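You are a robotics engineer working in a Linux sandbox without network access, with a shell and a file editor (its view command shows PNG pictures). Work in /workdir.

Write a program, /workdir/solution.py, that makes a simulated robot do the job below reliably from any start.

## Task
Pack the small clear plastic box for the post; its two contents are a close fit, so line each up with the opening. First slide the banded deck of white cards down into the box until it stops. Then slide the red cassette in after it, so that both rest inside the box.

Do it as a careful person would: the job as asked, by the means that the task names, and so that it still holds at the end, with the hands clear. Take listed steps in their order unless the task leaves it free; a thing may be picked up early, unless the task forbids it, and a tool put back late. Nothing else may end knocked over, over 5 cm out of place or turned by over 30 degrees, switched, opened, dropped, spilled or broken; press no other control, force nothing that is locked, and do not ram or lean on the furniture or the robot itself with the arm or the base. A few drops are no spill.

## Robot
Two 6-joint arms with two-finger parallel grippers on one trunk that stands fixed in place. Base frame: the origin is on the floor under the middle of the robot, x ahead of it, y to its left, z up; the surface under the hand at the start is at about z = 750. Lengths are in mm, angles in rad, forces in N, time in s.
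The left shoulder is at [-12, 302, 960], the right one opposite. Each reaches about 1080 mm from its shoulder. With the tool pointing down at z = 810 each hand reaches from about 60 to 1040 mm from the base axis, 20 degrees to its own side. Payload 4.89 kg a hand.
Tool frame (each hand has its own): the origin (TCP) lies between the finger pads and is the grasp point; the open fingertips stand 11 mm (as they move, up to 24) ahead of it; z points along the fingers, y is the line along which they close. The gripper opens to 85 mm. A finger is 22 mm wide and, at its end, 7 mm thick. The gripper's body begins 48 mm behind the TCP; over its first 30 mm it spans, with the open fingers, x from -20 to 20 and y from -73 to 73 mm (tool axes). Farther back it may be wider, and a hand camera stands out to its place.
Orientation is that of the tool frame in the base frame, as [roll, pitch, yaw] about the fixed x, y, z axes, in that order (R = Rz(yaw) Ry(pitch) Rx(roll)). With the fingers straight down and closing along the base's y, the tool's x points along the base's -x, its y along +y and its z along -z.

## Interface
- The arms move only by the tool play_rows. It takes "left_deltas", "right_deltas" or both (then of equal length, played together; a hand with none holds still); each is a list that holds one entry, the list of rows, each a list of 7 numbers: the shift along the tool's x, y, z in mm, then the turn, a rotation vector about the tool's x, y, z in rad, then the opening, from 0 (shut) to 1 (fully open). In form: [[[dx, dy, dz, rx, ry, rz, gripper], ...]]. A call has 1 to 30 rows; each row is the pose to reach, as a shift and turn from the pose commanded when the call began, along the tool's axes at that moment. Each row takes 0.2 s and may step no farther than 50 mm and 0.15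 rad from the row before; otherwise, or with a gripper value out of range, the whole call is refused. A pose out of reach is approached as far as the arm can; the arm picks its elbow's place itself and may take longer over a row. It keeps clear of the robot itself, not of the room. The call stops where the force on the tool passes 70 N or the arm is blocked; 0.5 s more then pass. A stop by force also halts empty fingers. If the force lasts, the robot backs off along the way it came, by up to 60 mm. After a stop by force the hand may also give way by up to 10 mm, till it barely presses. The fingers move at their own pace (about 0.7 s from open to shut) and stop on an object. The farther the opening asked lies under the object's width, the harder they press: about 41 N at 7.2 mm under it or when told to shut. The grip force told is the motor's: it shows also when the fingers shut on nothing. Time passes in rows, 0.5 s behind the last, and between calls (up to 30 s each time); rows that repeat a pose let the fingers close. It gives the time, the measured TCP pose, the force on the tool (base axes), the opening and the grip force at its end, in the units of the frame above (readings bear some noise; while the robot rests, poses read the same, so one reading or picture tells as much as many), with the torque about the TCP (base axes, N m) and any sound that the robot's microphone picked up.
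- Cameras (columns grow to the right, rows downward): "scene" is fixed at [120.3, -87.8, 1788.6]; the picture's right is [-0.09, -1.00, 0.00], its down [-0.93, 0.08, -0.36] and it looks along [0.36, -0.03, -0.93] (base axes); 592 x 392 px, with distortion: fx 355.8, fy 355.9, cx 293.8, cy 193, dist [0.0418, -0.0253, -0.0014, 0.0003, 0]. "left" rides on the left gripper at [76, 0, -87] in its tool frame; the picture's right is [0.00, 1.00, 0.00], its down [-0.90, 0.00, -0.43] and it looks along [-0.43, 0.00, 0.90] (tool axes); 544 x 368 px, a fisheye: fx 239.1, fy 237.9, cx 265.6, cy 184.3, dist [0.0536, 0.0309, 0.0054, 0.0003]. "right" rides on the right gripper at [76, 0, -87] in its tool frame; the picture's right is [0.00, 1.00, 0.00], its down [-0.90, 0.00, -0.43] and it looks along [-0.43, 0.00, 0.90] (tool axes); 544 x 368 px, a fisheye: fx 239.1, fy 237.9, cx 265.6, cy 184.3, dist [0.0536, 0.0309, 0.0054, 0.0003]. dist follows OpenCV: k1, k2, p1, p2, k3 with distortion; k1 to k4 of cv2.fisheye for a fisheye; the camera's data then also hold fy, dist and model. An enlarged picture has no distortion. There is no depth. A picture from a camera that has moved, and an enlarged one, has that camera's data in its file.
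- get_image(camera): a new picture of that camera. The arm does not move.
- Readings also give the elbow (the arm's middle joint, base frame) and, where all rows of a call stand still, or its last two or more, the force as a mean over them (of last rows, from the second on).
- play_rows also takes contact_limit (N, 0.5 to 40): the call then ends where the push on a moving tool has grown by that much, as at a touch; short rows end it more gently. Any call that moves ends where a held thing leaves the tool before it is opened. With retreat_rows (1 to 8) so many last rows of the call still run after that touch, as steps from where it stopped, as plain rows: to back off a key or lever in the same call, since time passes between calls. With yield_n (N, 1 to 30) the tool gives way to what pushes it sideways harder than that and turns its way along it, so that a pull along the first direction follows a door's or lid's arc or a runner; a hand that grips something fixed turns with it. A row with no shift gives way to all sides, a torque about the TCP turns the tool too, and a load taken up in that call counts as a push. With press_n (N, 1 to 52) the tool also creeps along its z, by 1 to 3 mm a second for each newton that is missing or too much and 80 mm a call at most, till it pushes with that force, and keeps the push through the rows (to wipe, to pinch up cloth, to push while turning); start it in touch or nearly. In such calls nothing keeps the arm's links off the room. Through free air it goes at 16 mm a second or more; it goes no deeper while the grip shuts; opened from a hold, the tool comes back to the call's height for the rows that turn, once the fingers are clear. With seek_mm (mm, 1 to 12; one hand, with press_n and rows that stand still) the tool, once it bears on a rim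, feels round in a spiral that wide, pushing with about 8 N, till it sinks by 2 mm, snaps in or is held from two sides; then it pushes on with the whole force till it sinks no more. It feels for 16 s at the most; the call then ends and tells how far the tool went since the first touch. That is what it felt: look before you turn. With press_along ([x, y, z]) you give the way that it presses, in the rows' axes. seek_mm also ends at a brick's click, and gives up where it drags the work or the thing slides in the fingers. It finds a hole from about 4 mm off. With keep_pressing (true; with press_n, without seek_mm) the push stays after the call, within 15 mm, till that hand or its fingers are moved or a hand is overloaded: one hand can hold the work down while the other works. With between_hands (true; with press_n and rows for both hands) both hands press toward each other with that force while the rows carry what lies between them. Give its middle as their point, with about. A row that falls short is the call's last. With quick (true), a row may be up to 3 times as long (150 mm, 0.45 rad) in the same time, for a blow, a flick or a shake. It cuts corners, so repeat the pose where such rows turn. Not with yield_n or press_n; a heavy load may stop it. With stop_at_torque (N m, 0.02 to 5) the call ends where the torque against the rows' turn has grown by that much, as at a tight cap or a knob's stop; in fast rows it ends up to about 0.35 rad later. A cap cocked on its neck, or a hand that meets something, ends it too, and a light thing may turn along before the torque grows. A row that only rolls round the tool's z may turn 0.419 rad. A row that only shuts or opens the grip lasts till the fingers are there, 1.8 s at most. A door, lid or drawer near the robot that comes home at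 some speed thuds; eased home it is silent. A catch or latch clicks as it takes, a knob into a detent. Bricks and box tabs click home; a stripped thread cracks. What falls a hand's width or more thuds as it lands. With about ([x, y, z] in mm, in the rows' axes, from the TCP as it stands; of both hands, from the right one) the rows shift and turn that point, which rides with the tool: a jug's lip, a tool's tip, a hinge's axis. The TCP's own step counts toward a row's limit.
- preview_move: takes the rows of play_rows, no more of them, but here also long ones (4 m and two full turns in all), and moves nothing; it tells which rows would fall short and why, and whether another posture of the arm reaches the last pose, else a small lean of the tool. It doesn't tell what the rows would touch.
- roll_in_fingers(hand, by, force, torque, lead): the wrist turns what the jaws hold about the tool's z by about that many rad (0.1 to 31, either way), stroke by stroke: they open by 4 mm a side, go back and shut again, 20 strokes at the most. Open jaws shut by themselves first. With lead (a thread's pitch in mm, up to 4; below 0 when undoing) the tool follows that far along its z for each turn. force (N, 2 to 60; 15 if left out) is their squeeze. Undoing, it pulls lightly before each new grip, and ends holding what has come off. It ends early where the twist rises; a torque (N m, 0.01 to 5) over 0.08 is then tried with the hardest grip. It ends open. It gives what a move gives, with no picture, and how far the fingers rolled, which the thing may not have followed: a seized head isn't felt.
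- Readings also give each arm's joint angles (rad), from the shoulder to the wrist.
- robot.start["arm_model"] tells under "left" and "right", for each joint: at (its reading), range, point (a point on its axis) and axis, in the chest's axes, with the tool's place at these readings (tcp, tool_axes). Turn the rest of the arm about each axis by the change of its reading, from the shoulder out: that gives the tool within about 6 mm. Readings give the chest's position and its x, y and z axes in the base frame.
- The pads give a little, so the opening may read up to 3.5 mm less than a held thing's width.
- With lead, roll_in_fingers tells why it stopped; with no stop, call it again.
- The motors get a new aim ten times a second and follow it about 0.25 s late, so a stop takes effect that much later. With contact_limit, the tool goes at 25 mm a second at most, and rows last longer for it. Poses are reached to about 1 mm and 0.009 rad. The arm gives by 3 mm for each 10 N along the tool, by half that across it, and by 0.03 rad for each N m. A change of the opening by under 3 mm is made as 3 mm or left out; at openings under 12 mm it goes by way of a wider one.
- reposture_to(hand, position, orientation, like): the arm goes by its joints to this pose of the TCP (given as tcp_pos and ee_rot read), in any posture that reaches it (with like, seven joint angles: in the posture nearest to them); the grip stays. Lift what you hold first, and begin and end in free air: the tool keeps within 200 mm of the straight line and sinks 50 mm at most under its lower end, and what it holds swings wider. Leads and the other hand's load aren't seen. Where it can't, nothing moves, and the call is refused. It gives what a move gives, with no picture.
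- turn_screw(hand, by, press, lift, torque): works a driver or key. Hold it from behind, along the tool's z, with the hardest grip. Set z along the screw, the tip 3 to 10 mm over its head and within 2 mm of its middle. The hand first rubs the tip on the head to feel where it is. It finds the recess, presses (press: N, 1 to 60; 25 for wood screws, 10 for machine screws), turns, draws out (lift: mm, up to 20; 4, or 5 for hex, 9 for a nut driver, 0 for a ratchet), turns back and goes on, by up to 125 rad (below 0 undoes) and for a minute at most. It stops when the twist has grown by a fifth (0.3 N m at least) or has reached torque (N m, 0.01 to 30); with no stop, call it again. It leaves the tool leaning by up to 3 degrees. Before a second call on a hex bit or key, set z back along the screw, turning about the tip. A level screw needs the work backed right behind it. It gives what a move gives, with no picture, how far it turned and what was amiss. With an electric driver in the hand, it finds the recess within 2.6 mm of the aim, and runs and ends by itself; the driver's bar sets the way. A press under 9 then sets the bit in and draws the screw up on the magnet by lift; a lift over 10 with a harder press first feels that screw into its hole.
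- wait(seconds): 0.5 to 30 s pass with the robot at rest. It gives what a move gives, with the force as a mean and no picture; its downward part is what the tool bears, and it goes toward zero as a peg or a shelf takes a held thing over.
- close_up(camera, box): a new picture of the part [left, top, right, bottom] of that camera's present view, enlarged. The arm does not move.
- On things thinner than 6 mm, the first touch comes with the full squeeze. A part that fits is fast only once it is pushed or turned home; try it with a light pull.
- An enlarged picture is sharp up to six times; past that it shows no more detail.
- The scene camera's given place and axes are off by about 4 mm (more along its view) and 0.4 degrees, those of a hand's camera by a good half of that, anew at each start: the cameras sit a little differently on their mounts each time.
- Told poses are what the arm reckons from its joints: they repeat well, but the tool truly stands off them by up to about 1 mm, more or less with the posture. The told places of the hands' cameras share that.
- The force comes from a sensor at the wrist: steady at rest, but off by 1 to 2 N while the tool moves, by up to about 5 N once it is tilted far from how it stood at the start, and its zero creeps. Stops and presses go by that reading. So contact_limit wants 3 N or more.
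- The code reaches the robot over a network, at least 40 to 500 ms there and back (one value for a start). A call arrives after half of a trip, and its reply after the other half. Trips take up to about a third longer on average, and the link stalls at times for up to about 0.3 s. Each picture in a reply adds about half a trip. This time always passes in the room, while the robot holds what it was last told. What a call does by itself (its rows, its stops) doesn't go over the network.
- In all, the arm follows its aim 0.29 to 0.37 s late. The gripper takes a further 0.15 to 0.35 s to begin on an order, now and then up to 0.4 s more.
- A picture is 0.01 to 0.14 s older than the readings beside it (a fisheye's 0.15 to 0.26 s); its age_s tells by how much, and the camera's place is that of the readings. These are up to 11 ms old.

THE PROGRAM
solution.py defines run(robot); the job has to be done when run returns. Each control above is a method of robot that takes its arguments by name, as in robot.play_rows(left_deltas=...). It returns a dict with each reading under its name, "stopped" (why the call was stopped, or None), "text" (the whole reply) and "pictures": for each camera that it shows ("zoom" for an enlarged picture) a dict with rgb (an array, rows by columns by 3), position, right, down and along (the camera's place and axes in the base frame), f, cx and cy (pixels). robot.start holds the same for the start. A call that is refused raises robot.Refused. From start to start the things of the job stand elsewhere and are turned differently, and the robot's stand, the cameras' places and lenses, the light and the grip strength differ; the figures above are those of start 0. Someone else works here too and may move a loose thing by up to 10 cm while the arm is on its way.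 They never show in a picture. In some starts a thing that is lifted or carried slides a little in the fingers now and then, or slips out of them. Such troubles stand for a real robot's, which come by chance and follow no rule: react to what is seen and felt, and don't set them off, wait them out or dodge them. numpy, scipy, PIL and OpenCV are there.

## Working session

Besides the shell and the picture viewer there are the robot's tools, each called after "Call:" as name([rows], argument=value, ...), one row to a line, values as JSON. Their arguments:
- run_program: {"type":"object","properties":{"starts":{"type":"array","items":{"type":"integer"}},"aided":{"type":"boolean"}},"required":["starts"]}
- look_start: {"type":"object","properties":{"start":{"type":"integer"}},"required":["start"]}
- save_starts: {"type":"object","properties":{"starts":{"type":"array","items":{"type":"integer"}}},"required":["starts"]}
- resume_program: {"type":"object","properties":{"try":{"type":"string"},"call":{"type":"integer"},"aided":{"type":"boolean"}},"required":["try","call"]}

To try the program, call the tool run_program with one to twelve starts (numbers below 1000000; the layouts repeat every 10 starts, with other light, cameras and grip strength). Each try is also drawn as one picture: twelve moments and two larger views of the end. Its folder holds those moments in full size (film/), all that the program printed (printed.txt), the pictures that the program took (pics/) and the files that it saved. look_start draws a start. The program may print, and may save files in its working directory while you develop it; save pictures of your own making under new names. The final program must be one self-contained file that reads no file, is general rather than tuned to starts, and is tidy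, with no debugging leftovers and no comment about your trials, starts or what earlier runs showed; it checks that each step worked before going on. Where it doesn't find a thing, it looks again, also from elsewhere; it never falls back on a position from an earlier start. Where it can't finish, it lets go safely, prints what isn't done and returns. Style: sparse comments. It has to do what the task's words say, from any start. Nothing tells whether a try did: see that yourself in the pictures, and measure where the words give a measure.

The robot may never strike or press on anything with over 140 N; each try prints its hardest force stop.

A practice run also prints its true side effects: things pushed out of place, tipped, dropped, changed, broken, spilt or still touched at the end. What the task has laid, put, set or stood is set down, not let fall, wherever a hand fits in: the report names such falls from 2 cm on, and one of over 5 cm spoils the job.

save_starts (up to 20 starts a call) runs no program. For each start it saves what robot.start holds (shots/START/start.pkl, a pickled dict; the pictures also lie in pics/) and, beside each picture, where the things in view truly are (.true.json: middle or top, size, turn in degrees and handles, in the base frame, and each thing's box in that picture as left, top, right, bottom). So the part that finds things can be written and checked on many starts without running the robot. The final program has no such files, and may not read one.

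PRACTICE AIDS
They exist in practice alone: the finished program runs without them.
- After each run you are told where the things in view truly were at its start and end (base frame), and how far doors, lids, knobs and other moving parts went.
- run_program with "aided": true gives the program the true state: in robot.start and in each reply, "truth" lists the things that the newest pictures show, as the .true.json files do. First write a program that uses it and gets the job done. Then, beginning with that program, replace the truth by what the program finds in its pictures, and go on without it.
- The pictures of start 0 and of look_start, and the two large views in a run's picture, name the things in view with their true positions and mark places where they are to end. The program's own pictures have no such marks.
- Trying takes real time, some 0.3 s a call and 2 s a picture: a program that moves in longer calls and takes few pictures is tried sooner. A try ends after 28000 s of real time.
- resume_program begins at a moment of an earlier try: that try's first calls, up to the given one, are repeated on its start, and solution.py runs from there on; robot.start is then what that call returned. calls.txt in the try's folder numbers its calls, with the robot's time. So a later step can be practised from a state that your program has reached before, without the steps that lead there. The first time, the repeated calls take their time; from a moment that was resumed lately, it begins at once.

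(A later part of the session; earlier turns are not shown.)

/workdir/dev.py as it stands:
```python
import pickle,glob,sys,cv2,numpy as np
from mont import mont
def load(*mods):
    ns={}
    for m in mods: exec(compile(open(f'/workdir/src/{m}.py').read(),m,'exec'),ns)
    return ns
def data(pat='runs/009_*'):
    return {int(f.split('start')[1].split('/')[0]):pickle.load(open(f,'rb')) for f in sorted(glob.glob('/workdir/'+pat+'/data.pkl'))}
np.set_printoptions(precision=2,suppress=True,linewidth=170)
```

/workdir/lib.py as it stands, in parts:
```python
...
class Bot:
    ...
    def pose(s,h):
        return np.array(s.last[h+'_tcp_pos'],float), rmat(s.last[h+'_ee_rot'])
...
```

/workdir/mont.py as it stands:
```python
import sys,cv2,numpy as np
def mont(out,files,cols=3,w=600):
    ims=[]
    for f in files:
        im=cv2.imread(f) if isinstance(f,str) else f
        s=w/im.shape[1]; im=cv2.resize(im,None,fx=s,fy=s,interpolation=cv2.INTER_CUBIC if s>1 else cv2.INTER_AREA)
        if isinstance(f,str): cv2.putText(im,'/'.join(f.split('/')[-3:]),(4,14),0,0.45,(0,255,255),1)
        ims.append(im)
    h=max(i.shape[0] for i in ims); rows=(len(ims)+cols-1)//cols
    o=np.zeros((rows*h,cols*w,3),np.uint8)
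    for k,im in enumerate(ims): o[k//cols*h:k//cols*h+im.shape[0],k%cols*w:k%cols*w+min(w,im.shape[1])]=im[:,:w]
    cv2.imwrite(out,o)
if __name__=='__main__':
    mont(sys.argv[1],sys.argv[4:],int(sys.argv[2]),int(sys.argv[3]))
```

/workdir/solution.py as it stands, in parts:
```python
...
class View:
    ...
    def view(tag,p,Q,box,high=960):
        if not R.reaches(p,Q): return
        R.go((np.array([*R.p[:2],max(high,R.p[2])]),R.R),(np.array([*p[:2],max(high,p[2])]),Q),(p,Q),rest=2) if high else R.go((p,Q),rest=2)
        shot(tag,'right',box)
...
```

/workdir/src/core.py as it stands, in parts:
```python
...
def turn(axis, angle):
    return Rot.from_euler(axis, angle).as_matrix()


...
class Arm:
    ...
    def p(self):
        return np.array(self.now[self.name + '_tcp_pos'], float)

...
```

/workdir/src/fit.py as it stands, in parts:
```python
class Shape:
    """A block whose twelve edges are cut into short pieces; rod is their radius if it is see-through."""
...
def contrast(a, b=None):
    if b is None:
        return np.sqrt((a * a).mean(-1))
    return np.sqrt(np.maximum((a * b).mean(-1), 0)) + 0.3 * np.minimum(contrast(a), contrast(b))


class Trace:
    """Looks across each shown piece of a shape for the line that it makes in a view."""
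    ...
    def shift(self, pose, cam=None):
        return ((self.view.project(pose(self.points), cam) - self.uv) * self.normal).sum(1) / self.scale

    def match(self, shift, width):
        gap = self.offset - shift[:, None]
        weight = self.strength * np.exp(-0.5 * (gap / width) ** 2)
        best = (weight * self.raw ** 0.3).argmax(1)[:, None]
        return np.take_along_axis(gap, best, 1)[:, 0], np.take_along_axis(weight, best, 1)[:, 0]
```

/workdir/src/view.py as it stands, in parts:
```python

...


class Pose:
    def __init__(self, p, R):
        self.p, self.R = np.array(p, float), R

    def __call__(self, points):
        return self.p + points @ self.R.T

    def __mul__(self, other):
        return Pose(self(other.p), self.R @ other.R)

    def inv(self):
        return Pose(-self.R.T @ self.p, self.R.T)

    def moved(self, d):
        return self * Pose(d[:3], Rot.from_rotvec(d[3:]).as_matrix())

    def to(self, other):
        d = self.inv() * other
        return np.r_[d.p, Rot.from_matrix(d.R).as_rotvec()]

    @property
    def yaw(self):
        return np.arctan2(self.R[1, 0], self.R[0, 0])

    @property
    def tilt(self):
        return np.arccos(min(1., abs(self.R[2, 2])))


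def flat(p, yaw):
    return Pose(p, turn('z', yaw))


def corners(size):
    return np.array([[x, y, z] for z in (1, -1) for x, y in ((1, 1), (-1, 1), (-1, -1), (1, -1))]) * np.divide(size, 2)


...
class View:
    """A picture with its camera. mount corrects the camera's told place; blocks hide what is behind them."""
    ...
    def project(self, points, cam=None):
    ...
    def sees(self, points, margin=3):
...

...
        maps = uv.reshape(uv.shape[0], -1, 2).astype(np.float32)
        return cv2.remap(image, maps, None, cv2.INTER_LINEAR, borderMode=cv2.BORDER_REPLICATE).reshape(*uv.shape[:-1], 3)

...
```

View /workdir/pics/m.png

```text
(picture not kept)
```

```bash
cd /workdir && cat > src/find.py <<'E'


BOX = Shape('box', (118, 70, 40), rod=1.4, inset=(1.5, 1.5, 1.5))
DECK = Shape('deck', (100, 58, 11))
CASSETTE = Shape('cassette', (100, 63.6, 9.5))


def fit(shape, pose, views, loose, reach=6., mount=None):
    """Moves pose, within about loose, till its edges lie on the lines seen; with mount, the cameras too."""
    sigma = np.r_[loose, np.zeros(6) if mount is None else MOUNT_SIGMA]
    free = np.flatnonzero(sigma)
    x = np.r_[np.zeros(6), np.zeros(6) if mount is None else mount]
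    cam = lambda view, x: view.cam if mount is None else view.told.moved(x[6:])
    grain = min(v.grain(pose.p) for v in views)
    for width in (reach / 2, reach / 4, reach / 8, 0.4):
        width = max(width, 0.4, 0.8 * grain)
        for v in views:
            v.cam = cam(v, x)
        traces = [Trace(v, shape, pose.moved(x[:6]), max(2.5, 2.5 * width)) for v in views]
        traces = [t for t in traces if len(t.index)]
        if not traces:
            break
        shifts = lambda x: [t.shift(pose.moved(x[:6]), cam(t.view, x)) for t in traces]
        flat_shifts = lambda x: np.concatenate(shifts(x))
        slope = np.stack([flat_shifts(x + np.eye(12)[i] * sigma / 100) - flat_shifts(x) for i in free], 1) * 100
        trust = np.concatenate([np.full(len(t.index), 1 / (0.3 + t.view.grain(pose.p) / 2) ** 2) for t in traces])
        for _ in range(4):
            gap, weight = np.concatenate([t.match(s, width) for t, s in zip(traces, shifts(x))], 1)
            weight = weight * trust
            x[free] += sigma[free] * np.linalg.solve(slope.T @ (slope * weight[:, None]) + np.eye(len(free)),
                                                     slope.T @ (weight * gap) - x[free] / sigma[free])
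    if mount is not None:
        mount[:] = x[6:]
        for v in views:
            v.cam = cam(v, x)
    return pose.moved(x[:6])


def support(shape, pose, views):
    """The share of the shown edges that lie on a line, less what chance would give."""
    hits = []
    for v in views:
        t = Trace(v, shape, pose, 9.)
        if len(t.index):
            width = 0.6 + 0.6 * v.grain(pose.p)
            on, *off = [t.match(np.full(len(t.index), s), width)[1] for s in (0., -8., -5., 5., 8.)]
            hits.append(on - 0.7 * np.mean(off, 0))
    hits = np.concatenate(hits or [[0.]])
    return hits.sum() / max(len(hits), 20)


def colours(view, pose, xs, ys, z):
    points = pose(np.stack(np.broadcast_arrays(np.array(xs, float)[:, None], np.array(ys, float), z), -1))
    return np.where(view.sees(points)[..., None], view.sample(view.project(points)), np.nan)


def middle(values, least=3):
    values = values[np.isfinite(values)]
    return np.median(values) if len(values) >= least else 0.


def likeness(shape, pose, view):
    """0 to 1: how well the top face shows the deck's band or the cassette's red frame."""
    z = shape.size[2] / 2
    if shape is DECK:
        rows = np.linspace(-24, 24, 7)
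        face = colours(view, pose, np.linspace(-18, 18, 7), rows, z)
        plain = np.clip(2 - middle(np.abs(np.diff(face, axis=0)).mean(-1) + np.abs(np.diff(face, axis=1)).mean(-1).T) / 0.06, 0, 1)
        best = 0.
        for end in (1, -1):
            a, band, b = colours(view, pose, end * np.array([20, 31, 42]), rows, z)
            dark = middle(np.minimum(a, b)[:, 2] - band[:, 2])
            tan = middle(((a + b) / 2 - band) @ [-1, 0, 1])
            best = max(best, np.clip(dark / 0.1, 0, 1) * np.clip(tan / 0.05, 0, 1) * np.clip(4 - dark / 0.2, 0, 1))
        return best * plain
    if shape is CASSETTE:
        red = lambda xs, ys: colours(view, pose, xs, ys, z) @ [1, -1, 0]
        best = 0.
        for side in (1, -1):
            label = middle(red([-38, -30, 30, 38], side * np.array([8, 16, 23])))
            frame = [np.nanmax([red(*place)[k] for k in range(2)] + [np.full(len(place[1]), -9)], 0)
                     for place in (([-48, -46.5], np.linspace(-26, 26, 7)), ([48, 46.5], np.linspace(-26, 26, 7)))]
            strip = red(np.linspace(-40, 40, 9), side * np.array([-27, -20]))
            parts = [middle(np.where(f > -9, f, np.nan)) for f in frame] + [middle(strip)]
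            best = max(best, np.mean(np.clip((np.array(parts) - label) / 0.2, 0, 1)) ** 2)
        return best
    return 1.


def overhead(views, plane, half, step):
    """The views laid onto a plane: colours, their slopes and where they are known."""
    axis = np.arange(-int(half / step), int(half / step) + 1) * step
    points = plane(np.stack([*np.meshgrid(axis, axis), np.zeros((len(axis),) * 2)], -1))
    layers = np.zeros((len(axis), len(axis), 10), np.float32)
    for v in views:
        seen = cv2.erode(v.sees(points).astype(np.uint8), np.ones((3, 3))) > 0
        image = v.sample(v.project(points), blur=step / v.grain(plane.p) / 2.5)
        slopes = [cv2.Sobel(image, -1, *order, scale=0.25) for order in ((1, 0), (0, 1))]
        layers[seen] = np.dstack([image, *slopes, seen])[seen]
    return layers


def outlines(shape, views, plane, half, step, yaws=np.radians(np.arange(0, 180, 5))):
    """Places on a plane where the outline of the shape's top shows, best first."""
    layers = overhead(views, plane, half, step)
    n = len(layers)
    size = np.round((shape.size[:2] - 2 * shape.rod) / step / 2).astype(int)
    found = []
    for yaw in yaws:
        c, s = np.cos(yaw), np.sin(yaw)
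        warp = cv2.getRotationMatrix2D((n // 2, n // 2), np.degrees(yaw), 1.)
        unknown = 1 - cv2.warpAffine(layers[..., 9], warp, (n, n))
        sides = []
        for k, slope in enumerate((c * layers[..., 3:6] + s * layers[..., 6:9], c * layers[..., 6:9] - s * layers[..., 3:6])):
            run = lambda along, across: (across, along) if k == 0 else (along, across)
            rise = cv2.blur(cv2.warpAffine(slope, warp, (n, n)), run(int(8 / step) | 1, 1))
            answer = contrast(np.roll(rise, 1, 1 - k), -np.roll(rise, -1, 1 - k)) if shape.rod else contrast(rise)
            line = cv2.dilate(np.tanh(np.maximum(answer - 0.01, 0) / 0.07), np.ones(run(1, 2)[::-1]))
            line = cv2.blur(line - 0.7 * cv2.blur(line, run(1, int(30 / step) | 1)) + 0.2 * unknown, run(2 * size[1 - k] - 3, 1))
            sides += [np.roll(line, size[k], 1 - k), np.roll(line, -size[k], 1 - k)]
        score = (sum(sides) / 4 + np.minimum.reduce(sides)) / 2 * (unknown < 0.5)
        edge = size.max()
        score[:edge] = score[-edge:] = score[:, :edge] = score[:, -edge:] = 0
        for row, col in zip(*np.nonzero((score == cv2.dilate(score, np.ones((7, 7)))) & (score > 0.1))):
            place = turn('z', yaw) @ [(col - n // 2) * step, (row - n // 2) * step, shape.rod - shape.size[2] / 2]
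            found.append((score[row, col], place, yaw))
    found.sort(key=lambda f: -f[0])
    return [(score, plane * flat(place, yaw)) for score, place, yaw in found[:400]]
E
python3 - <<'E'
import re
s=open('/workdir/src/view.py').read()
s=s.replace('''    def sample(self, uv):
        maps = uv.reshape(uv.shape[0], -1, 2).astype(np.float32)
        return cv2.remap(self.log, maps,''','''    def sample(self, uv, blur=0.):
        image = cv2.GaussianBlur(self.log, (0, 0), blur) if blur > 0.6 else self.log
        maps = uv.reshape(uv.shape[0], -1, 2).astype(np.float32)
        return cv2.remap(image, maps,''')
s=s.replace('''

class Pose:''','''
MOUNT_SIGMA = np.array([2.5, 2.5, 4., 0.005, 0.005, 0.005])


class Pose:''',1)
open('/workdir/src/view.py','w').write(s)
E
cat > t_find.py <<'E'
from dev import *
import time
globals().update(load('core','view','fit','find'))
D=data()
N={DECK:'banded card deck',CASSETTE:'cassette',BOX:'clear card box'}
for s in D:
    ds=[d for d in D[s] if d['tag']=='tile']; V=[View(d['pic']) for d in ds]
    for sh,z in((DECK,760),(CASSETTE,760),(BOX,805)):
        t=ds[0]['truth'][N[sh]]; c=np.array(t.get('centre',t.get('top')))
        t0=time.time()
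        C=outlines(sh,V,flat([550,-50,z],0),800,2.)
        t1=time.time()
        R=[]
        for k,(sc,P) in enumerate(C):
            v=max(V,key=lambda v:v.sees(P(corners(sh.size))).sum())
            R.append((sc*(likeness(sh,P,v)+.05),sc,k,P,v))
        R.sort(key=lambda r:-r[0]); out=[]
        for r in R:
            if all(np.linalg.norm(r[3].p-o[3].p)>25 for o in out): out.append(r)
            if len(out)==4: break
        txt=''
        for a,sc,k,P,v in out:
            F=fit(sh,P,[v],[10,10,15 if sh is BOX else 0,0,0,.2])
            txt+=' | %4d sc%.2f k%3d sup%.2f lk%.2f'%(np.linalg.norm(F.p[:2]-c[:2]),sc,k,support(sh,F,[v]),likeness(sh,F,v))
        print(s,sh.name[:4],'%.1f %.1f'%(t1-t0,time.time()-t1),txt)
E
python3 t_find.py
```

```text
20 deck 5.0 0.2  |   10 sc0.61 k  0 sup0.90 lk1.00 |  303 sc0.41 k 88 sup0.41 lk0.00 |  261 sc0.52 k 21 sup0.57 lk0.00 |  906 sc0.34 k249 sup0.22 lk0.04
20 cass 4.8 0.4  |  658 sc0.34 k200 sup0.34 lk0.75 |    4 sc0.37 k127 sup0.20 lk0.39 |  185 sc0.31 k395 sup0.33 lk0.16 |   48 sc0.34 k182 sup0.36 lk0.26
20 box 7.1 0.1  |    8 sc0.55 k  0 sup0.60 lk1.00 |  548 sc0.41 k  5 sup0.24 lk1.00 |  386 sc0.40 k  6 sup0.44 lk1.00 |  296 sc0.39 k  7 sup0.43 lk1.00
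21 deck 6.3 0.2  |    5 sc0.63 k  0 sup0.77 lk1.00 |  345 sc0.51 k 36 sup0.59 lk0.03 |  285 sc0.38 k284 sup0.36 lk0.00 |  520 sc0.49 k 57 sup0.52 lk0.00
21 cass 5.6 0.7  |    5 sc0.48 k  6 sup0.72 lk1.00 |  253 sc0.37 k315 sup0.27 lk0.33 |  941 sc0.37 k375 sup0.28 lk0.31 |  366 sc0.40 k124 sup0.37 lk0.07
21 box 8.4 0.1  |  836 sc0.54 k  0 sup0.27 lk1.00 |  868 sc0.47 k  2 sup0.30 lk1.00 |  903 sc0.44 k  4 sup0.29 lk1.00 |  432 sc0.43 k  5 sup0.40 lk1.00
22 deck 5.8 0.2  |    5 sc0.62 k  0 sup0.85 lk1.00 |  281 sc0.55 k 15 sup0.43 lk0.00 |  225 sc0.54 k 21 sup0.62 lk0.05 |  311 sc0.38 k195 sup0.34 lk0.00
22 cass 6.2 0.5  |    5 sc0.52 k  0 sup0.77 lk1.00 |  884 sc0.34 k337 sup0.17 lk0.50 |  810 sc0.35 k289 sup0.23 lk0.15 |  376 sc0.38 k106 sup0.28 lk0.14
22 box 8.6 0.1  |    6 sc0.53 k  0 sup0.57 lk1.00 |  296 sc0.44 k  3 sup0.37 lk1.00 |  514 sc0.43 k  4 sup0.43 lk1.00 |  386 sc0.41 k  8 sup0.44 lk1.00
23 deck 7.3 0.5  |    9 sc0.64 k  0 sup0.91 lk0.52 |  354 sc0.51 k 23 sup0.60 lk0.00 |  487 sc0.52 k 13 sup0.57 lk0.00 |  837 sc0.43 k129 sup0.43 lk0.00
23 cass 8.4 1.0  |    7 sc0.52 k  1 sup0.80 lk1.00 |  369 sc0.41 k194 sup0.38 lk0.34 |  575 sc0.38 k362 sup0.34 lk0.07 |  805 sc0.41 k172 sup0.31 lk0.12
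23 box 8.0 0.1  |   11 sc0.44 k  0 sup0.55 lk1.00 |  681 sc0.44 k  1 sup0.33 lk1.00 |  635 sc0.42 k  2 sup0.48 lk1.00 |  498 sc0.42 k  3 sup0.48 lk1.00
26 deck 5.3 0.2  |    4 sc0.63 k  0 sup0.90 lk1.00 |  306 sc0.56 k  8 sup0.61 lk0.01 |  254 sc0.39 k139 sup0.40 lk0.04 |  228 sc0.54 k 16 sup0.56 lk0.00
26 cass 5.0 0.5  |   86 sc0.43 k 11 sup0.38 lk0.51 |  778 sc0.37 k125 sup0.24 lk0.35 |    4 sc0.37 k122 sup0.35 lk0.44 |  803 sc0.33 k362 sup0.22 lk0.13
26 box 7.5 0.1  |    4 sc0.52 k  0 sup0.56 lk1.00 |  537 sc0.44 k  2 sup0.40 lk1.00 |  542 sc0.42 k  6 sup0.27 lk1.00 |  501 sc0.42 k  7 sup0.43 lk1.00
27 deck 4.8 0.2  |    4 sc0.55 k  0 sup0.89 lk1.00 |  197 sc0.50 k 12 sup0.61 lk0.02 |  249 sc0.50 k 18 sup0.32 lk0.01 |  182 sc0.51 k  7 sup0.65 lk0.00
27 cass 4.9 0.4  |  434 sc0.50 k  1 sup0.57 lk0.00 |  565 sc0.48 k 20 sup0.48 lk0.01 |  624 sc0.38 k142 sup0.27 lk0.23 |  314 sc0.35 k218 sup0.48 lk0.45
27 box 6.7 0.1  |    8 sc0.44 k  0 sup0.63 lk1.00 |  493 sc0.43 k  1 sup0.18 lk1.00 |  680 sc0.42 k  3 sup0.18 lk1.00 |  639 sc0.41 k  4 sup0.17 lk1.00
28 deck 4.8 0.2  |    7 sc0.59 k  1 sup0.75 lk1.00 |  225 sc0.47 k 54 sup0.49 lk0.01 |  241 sc0.53 k 12 sup0.58 lk0.03 |  705 sc0.40 k183 sup0.33 lk0.22
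28 cass 4.7 0.4  |    7 sc0.45 k  8 sup0.66 lk1.00 |  277 sc0.38 k171 sup0.41 lk0.15 |  367 sc0.38 k189 sup0.33 lk0.24 |  310 sc0.38 k151 sup0.21 lk0.18
28 box 6.4 0.1  |  288 sc0.43 k  0 sup0.23 lk1.00 |    4 sc0.43 k  1 sup0.47 lk1.00 |  485 sc0.43 k  2 sup0.30 lk1.00 |  668 sc0.42 k  3 sup0.31 lk1.00
29 deck 4.7 0.2  |    6 sc0.64 k  0 sup0.77 lk1.00 |  222 sc0.45 k 77 sup0.40 lk0.00 |  142 sc0.38 k293 sup0.28 lk0.00 |  288 sc0.45 k 67 sup0.64 lk0.01
29 cass 5.0 0.4  |    4 sc0.42 k 44 sup0.56 lk0.44 |   29 sc0.36 k238 sup0.20 lk0.44 |  256 sc0.35 k313 sup0.24 lk0.11 |  659 sc0.41 k 77 sup0.31 lk0.14
29 box 7.0 0.1  |    5 sc0.46 k  0 sup0.57 lk1.00 |  655 sc0.43 k  3 sup0.40 lk1.00 |  801 sc0.43 k  4 sup0.25 lk1.00 |  281 sc0.42 k  5 sup0.38 lk1.00
34 deck 5.4 0.2  |    9 sc0.63 k  0 sup0.86 lk1.00 |  144 sc0.32 k195 sup0.40 lk0.00 |  692 sc0.40 k 37 sup0.52 lk0.00 |  484 sc0.34 k143 sup0.30 lk0.00
34 cass 4.9 0.4  |  127 sc0.34 k108 sup0.26 lk0.64 |  577 sc0.31 k238 sup0.34 lk0.61 |   58 sc0.39 k 15 sup0.35 lk0.34 |  247 sc0.34 k 86 sup0.36 lk0.44
34 box 6.5 0.1  |   10 sc0.48 k  0 sup0.42 lk1.00 |  298 sc0.42 k  3 sup0.31 lk1.00 |  301 sc0.39 k  8 sup0.21 lk1.00 |  428 sc0.34 k 12 sup0.28 lk1.00
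35 deck 5.0 0.2  |    7 sc0.64 k  0 sup0.80 lk1.00 |  128 sc0.44 k 91 sup0.67 lk0.01 |  266 sc0.40 k207 sup0.55 lk0.00 |  143 sc0.41 k153 sup0.67 lk0.03
35 cass 5.1 0.4  |    7 sc0.50 k  2 sup0.68 lk1.00 |  274 sc0.35 k311 sup0.37 lk0.09 |  413 sc0.40 k 91 sup0.31 lk0.02 |  468 sc0.35 k355 sup0.22 lk0.13
35 box 7.3 0.1  |    6 sc0.48 k  0 sup0.57 lk1.00 |  312 sc0.43 k  3 sup0.45 lk1.00 |  504 sc0.42 k  4 sup0.32 lk1.00 |  642 sc0.42 k  7 sup0.30 lk1.00
```

```bash
cd /workdir && cat > t_ov.py <<'E'
from dev import *
globals().update(load('core','view','fit','find'))
D=data(); ims=[]
for s in (20,21,26,27,28,29,34,23):
    ds=[d for d in D[s] if d['tag']=='tile']; V=[View(d['pic']) for d in ds]
    L=overhead(V,flat([650,-150,780],0),500,2.)
    ims.append(np.clip(np.exp(L[...,2::-1])-10,0,255).astype(np.uint8)[::-1].copy())
mont('pics/m.png',ims,4,500)
E
python3 t_ov.py
```

```text
(no output)
```

View /workdir/pics/m.png

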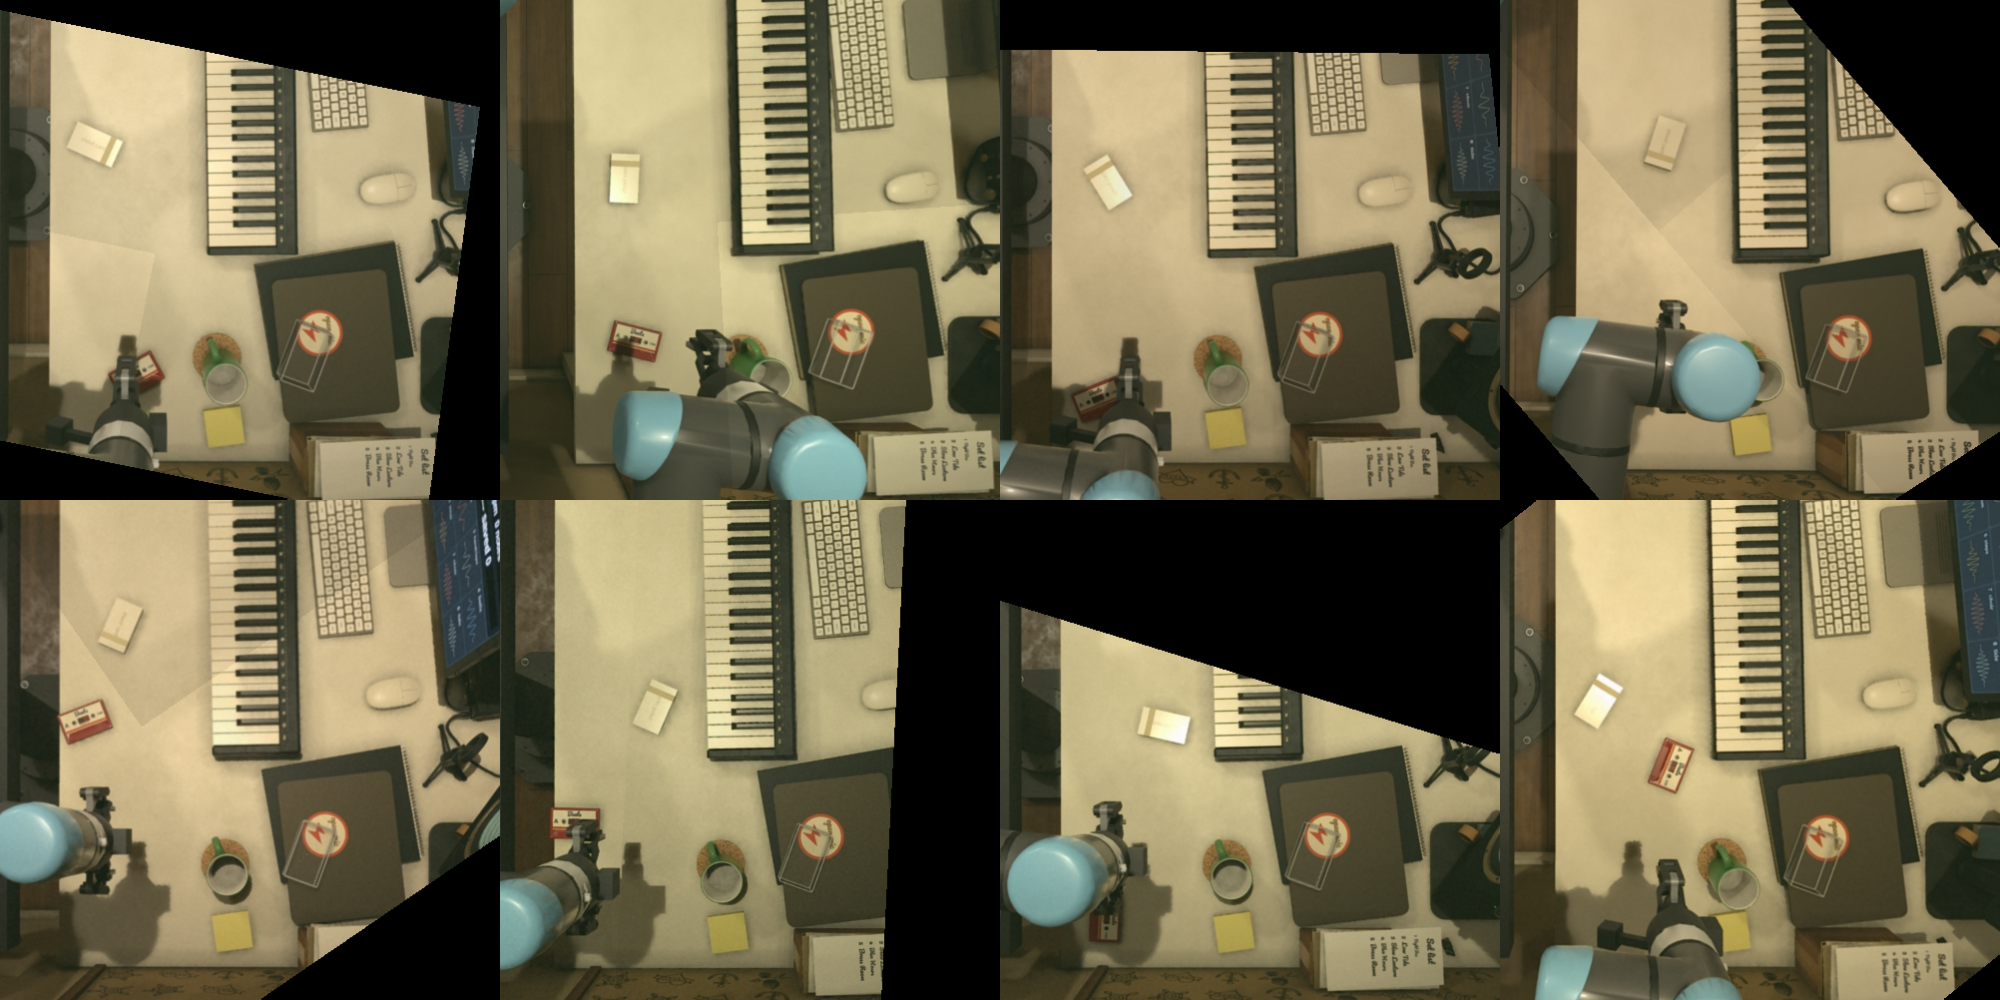

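```bash
cd /workdir && python3 - <<'E'
s=open('/workdir/src/find.py').read()
a=s.index('def overhead')
s=s[:a]+'''def overhead(views, plane, half, step):
    """The views laid onto a plane: colours, their slopes and where they are known."""
    axis = np.arange(-int(half / step), int(half / step) + 1) * step
    points = plane(np.stack([*np.meshgrid(axis, axis), np.zeros((len(axis),) * 2)], -1))
    layers = np.zeros((len(axis), len(axis), 10), np.float32)
    for v in views:
        seen = cv2.erode(v.sees(points).astype(np.uint8), np.ones((3, 3))) > 0
        image = v.sample(v.project(points), blur=step / v.grain(plane.p) / 2.5)
        slopes = [cv2.Sobel(image, -1, *order, scale=0.25) for order in ((1, 0), (0, 1))]
        layers[seen] = np.dstack([image, *slopes, seen])[seen]
    return layers


def outlines(shape, views, plane, half, step, yaws=np.radians(np.arange(0, 180, 5))):
    """Places on a plane where the outline of the shape's top shows, best first."""
    layers = overhead(views, plane, half, step)
    slopes = np.dstack([layers[..., 3:6].mean(-1), layers[..., 6:9].mean(-1), layers[..., 9]])
    n = len(layers)
    size = np.round((shape.size[:2] - 2 * shape.rod) / step / 2).astype(int)
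    found = []
    for yaw in yaws:
        gx, gy, seen = cv2.split(cv2.warpAffine(slopes, cv2.getRotationMatrix2D((n // 2, n // 2), np.degrees(yaw), 1.), (n, n)))
        sides = []
        for k, (a, b) in enumerate(turn('z', -yaw)[:2, :2].tolist()):
            span = lambda along, across: (along, across) if k else (across, along)
            rise = cv2.blur(a * gx + b * gy, span(int(8 / step) | 1, 1))
            answer = np.minimum(np.roll(rise, 1, 1 - k), -np.roll(rise, -1, 1 - k)) if shape.rod else np.abs(rise)
            line = cv2.dilate(np.tanh(np.maximum(answer - 0.01, 0) / 0.07), np.ones(span(1, 2)[::-1]))
            line = cv2.blur(line - 0.7 * cv2.blur(line, span(1, int(30 / step) | 1)) + 0.2 * (1 - seen), span(2 * size[1 - k] - 3, 1))
            sides += [np.roll(line, size[k], 1 - k), np.roll(line, -size[k], 1 - k)]
        score = (sum(sides) / 4 + np.minimum.reduce(sides)) / 2 * (seen > 0.5)
        edge = size.max()
        score[:edge] = score[-edge:] = score[:, :edge] = score[:, -edge:] = 0
        rows, cols = np.nonzero((score == cv2.dilate(score, np.ones((7, 7)))) & (score > 0.15))
        found += zip(score[rows, cols], (cols - n // 2) * step, (rows - n // 2) * step, [yaw] * len(rows))
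    return [(score, plane * flat([0, 0, shape.rod - shape.size[2] / 2], yaw) * flat([x, y, 0], 0))
            for score, x, y, yaw in sorted(found, reverse=True)[:600]]
'''
open('/workdir/src/find.py','w').write(s)
E
python3 t_find.py | cut -c1-170
```

```text
20 deck 1.6 0.3  |   10 sc0.61 k  0 sup0.90 lk1.00 |  303 sc0.41 k 87 sup0.41 lk0.00 |  261 sc0.52 k 21 sup0.57 lk0.00 |  906 sc0.35 k237 sup0.22 lk0.04
20 cass 1.5 0.6  |  722 sc0.29 k593 sup0.24 lk0.84 |  658 sc0.34 k217 sup0.34 lk0.75 |  185 sc0.30 k527 sup0.33 lk0.18 |    4 sc0.37 k115 sup0.20 lk0.39
20 box 1.5 0.1  |    8 sc0.40 k  0 sup0.60 lk1.00 |  576 sc0.27 k  6 sup0.39 lk1.00 |  534 sc0.26 k  7 sup0.29 lk1.00 |  380 sc0.26 k  9 sup0.24 lk1.00
21 deck 1.5 0.3  |    5 sc0.63 k  0 sup0.77 lk1.00 |  345 sc0.52 k 33 sup0.59 lk0.03 |  285 sc0.39 k266 sup0.36 lk0.00 |  379 sc0.52 k 29 sup0.58 lk0.00
21 cass 1.5 0.6  |    5 sc0.48 k  6 sup0.72 lk1.00 |  256 sc0.38 k224 sup0.31 lk0.17 |  206 sc0.35 k545 sup0.21 lk0.09 |  940 sc0.35 k496 sup0.19 lk0.32
21 box 1.4 0.1  |  674 sc0.30 k  0 sup0.17 lk1.00 |  548 sc0.30 k  1 sup0.41 lk1.00 |  639 sc0.29 k  3 sup0.21 lk1.00 |   12 sc0.28 k  5 sup0.33 lk1.00
22 deck 1.5 0.3  |    5 sc0.62 k  0 sup0.85 lk1.00 |  281 sc0.55 k 15 sup0.43 lk0.00 |  225 sc0.54 k 23 sup0.62 lk0.05 |  311 sc0.38 k203 sup0.34 lk0.00
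22 cass 1.4 0.6  |    5 sc0.53 k  0 sup0.77 lk1.00 |  884 sc0.35 k283 sup0.17 lk0.50 |  810 sc0.34 k300 sup0.23 lk0.15 |  526 sc0.35 k254 sup0.29 lk0.18
22 box 1.3 0.1  |    5 sc0.36 k  0 sup0.57 lk1.00 |  565 sc0.28 k  5 sup0.30 lk1.00 |  574 sc0.28 k  6 sup0.16 lk1.00 |  604 sc0.27 k  8 sup0.41 lk1.00
23 deck 1.5 0.3  |    9 sc0.64 k  0 sup0.91 lk0.52 |  286 sc0.37 k416 sup0.30 lk0.43 |  354 sc0.51 k 25 sup0.60 lk0.00 |  487 sc0.53 k  8 sup0.57 lk0.00
23 cass 1.4 0.6  |    7 sc0.52 k  1 sup0.80 lk1.00 |  369 sc0.41 k165 sup0.38 lk0.34 |  575 sc0.38 k310 sup0.34 lk0.07 |  805 sc0.41 k168 sup0.31 lk0.12
23 box 1.4 0.1  |    3 sc0.33 k  0 sup0.33 lk1.00 |  595 sc0.31 k  1 sup0.29 lk1.00 |  731 sc0.31 k  2 sup0.24 lk1.00 |  657 sc0.30 k  3 sup0.26 lk1.00
26 deck 1.4 0.3  |    4 sc0.63 k  0 sup0.90 lk1.00 |  306 sc0.56 k  8 sup0.61 lk0.01 |  275 sc0.55 k 13 sup0.57 lk0.02 |  254 sc0.39 k133 sup0.40 lk0.04
26 cass 1.4 0.6  |   86 sc0.44 k  7 sup0.38 lk0.51 |  778 sc0.38 k116 sup0.24 lk0.35 |    3 sc0.32 k435 sup0.17 lk0.35 |  803 sc0.31 k561 sup0.22 lk0.13
26 box 1.4 0.1  |    4 sc0.36 k  0 sup0.56 lk1.00 |  534 sc0.27 k  5 sup0.26 lk1.00 |  507 sc0.26 k  6 sup0.47 lk1.00 |  611 sc0.26 k  7 sup0.22 lk1.00
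27 deck 1.3 0.3  |    4 sc0.55 k  0 sup0.89 lk1.00 |  197 sc0.51 k  9 sup0.61 lk0.02 |  249 sc0.50 k 18 sup0.32 lk0.01 |  182 sc0.51 k  7 sup0.65 lk0.00
27 cass 1.3 0.6  |  736 sc0.30 k596 sup0.41 lk0.16 |  434 sc0.50 k  2 sup0.57 lk0.00 |  565 sc0.48 k 19 sup0.48 lk0.01 |  624 sc0.39 k135 sup0.27 lk0.23
27 box 1.3 0.1  |    6 sc0.30 k  0 sup0.36 lk1.00 |  541 sc0.27 k  1 sup0.21 lk1.00 |  524 sc0.23 k  6 sup0.12 lk1.00 |  484 sc0.23 k  7 sup0.31 lk1.00
28 deck 1.3 0.3  |    7 sc0.59 k  1 sup0.75 lk1.00 |  678 sc0.36 k454 sup0.31 lk0.39 |  225 sc0.47 k 56 sup0.49 lk0.01 |  241 sc0.52 k 15 sup0.58 lk0.03
28 cass 1.3 0.6  |    7 sc0.47 k  3 sup0.66 lk1.00 |  277 sc0.38 k158 sup0.41 lk0.15 |  368 sc0.42 k 45 sup0.35 lk0.27 |  310 sc0.38 k147 sup0.21 lk0.18
28 box 1.3 0.1  |    7 sc0.33 k  0 sup0.46 lk1.00 |  781 sc0.28 k  2 sup0.29 lk1.00 |  714 sc0.28 k  3 sup0.28 lk1.00 |  596 sc0.28 k  4 sup0.24 lk1.00
29 deck 1.3 0.3  |    6 sc0.63 k  0 sup0.77 lk1.00 |  222 sc0.44 k 87 sup0.40 lk0.00 |  142 sc0.39 k271 sup0.28 lk0.00 |  288 sc0.45 k 73 sup0.64 lk0.01
29 cass 1.3 0.6  |    4 sc0.42 k 49 sup0.56 lk0.44 |   29 sc0.35 k319 sup0.20 lk0.44 |  895 sc0.34 k375 sup0.50 lk0.30 |  256 sc0.36 k241 sup0.24 lk0.11
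29 box 1.3 0.1  |    5 sc0.38 k  0 sup0.57 lk1.00 |  554 sc0.26 k  3 sup0.20 lk1.00 |  602 sc0.26 k  4 sup0.17 lk1.00 |  714 sc0.26 k  5 sup0.21 lk1.00
34 deck 1.2 0.3  |    9 sc0.63 k  0 sup0.86 lk1.00 |  144 sc0.32 k218 sup0.40 lk0.00 |  692 sc0.40 k 37 sup0.52 lk0.00 |  484 sc0.34 k130 sup0.30 lk0.00
34 cass 1.2 0.6  |  127 sc0.32 k156 sup0.26 lk0.64 |  577 sc0.31 k234 sup0.34 lk0.61 |   18 sc0.28 k488 sup0.15 lk0.40 |   58 sc0.38 k 22 sup0.35 lk0.34
34 box 1.3 0.0  |    9 sc0.32 k  0 sup0.59 lk1.00 |  247 sc0.23 k  3 sup0.41 lk1.00 |  323 sc0.23 k  4 sup0.09 lk1.00 |  426 sc0.21 k  8 sup0.13 lk1.00
35 deck 1.3 0.3  |    7 sc0.63 k  0 sup0.80 lk1.00 |  128 sc0.43 k105 sup0.67 lk0.01 |  266 sc0.40 k208 sup0.55 lk0.00 |  143 sc0.40 k204 sup0.67 lk0.03
35 cass 1.3 0.6  |    7 sc0.50 k  2 sup0.68 lk1.00 |  274 sc0.36 k273 sup0.37 lk0.09 |  413 sc0.34 k383 sup0.31 lk0.02 |  916 sc0.33 k584 sup0.32 lk0.14
35 box 1.3 0.1  |    4 sc0.30 k  0 sup0.23 lk1.00 |  716 sc0.24 k  6 sup0.22 lk1.00 |  596 sc0.24 k  7 sup0.27 lk1.00 |  413 sc0.23 k  8 sup0.39 lk1.00
```

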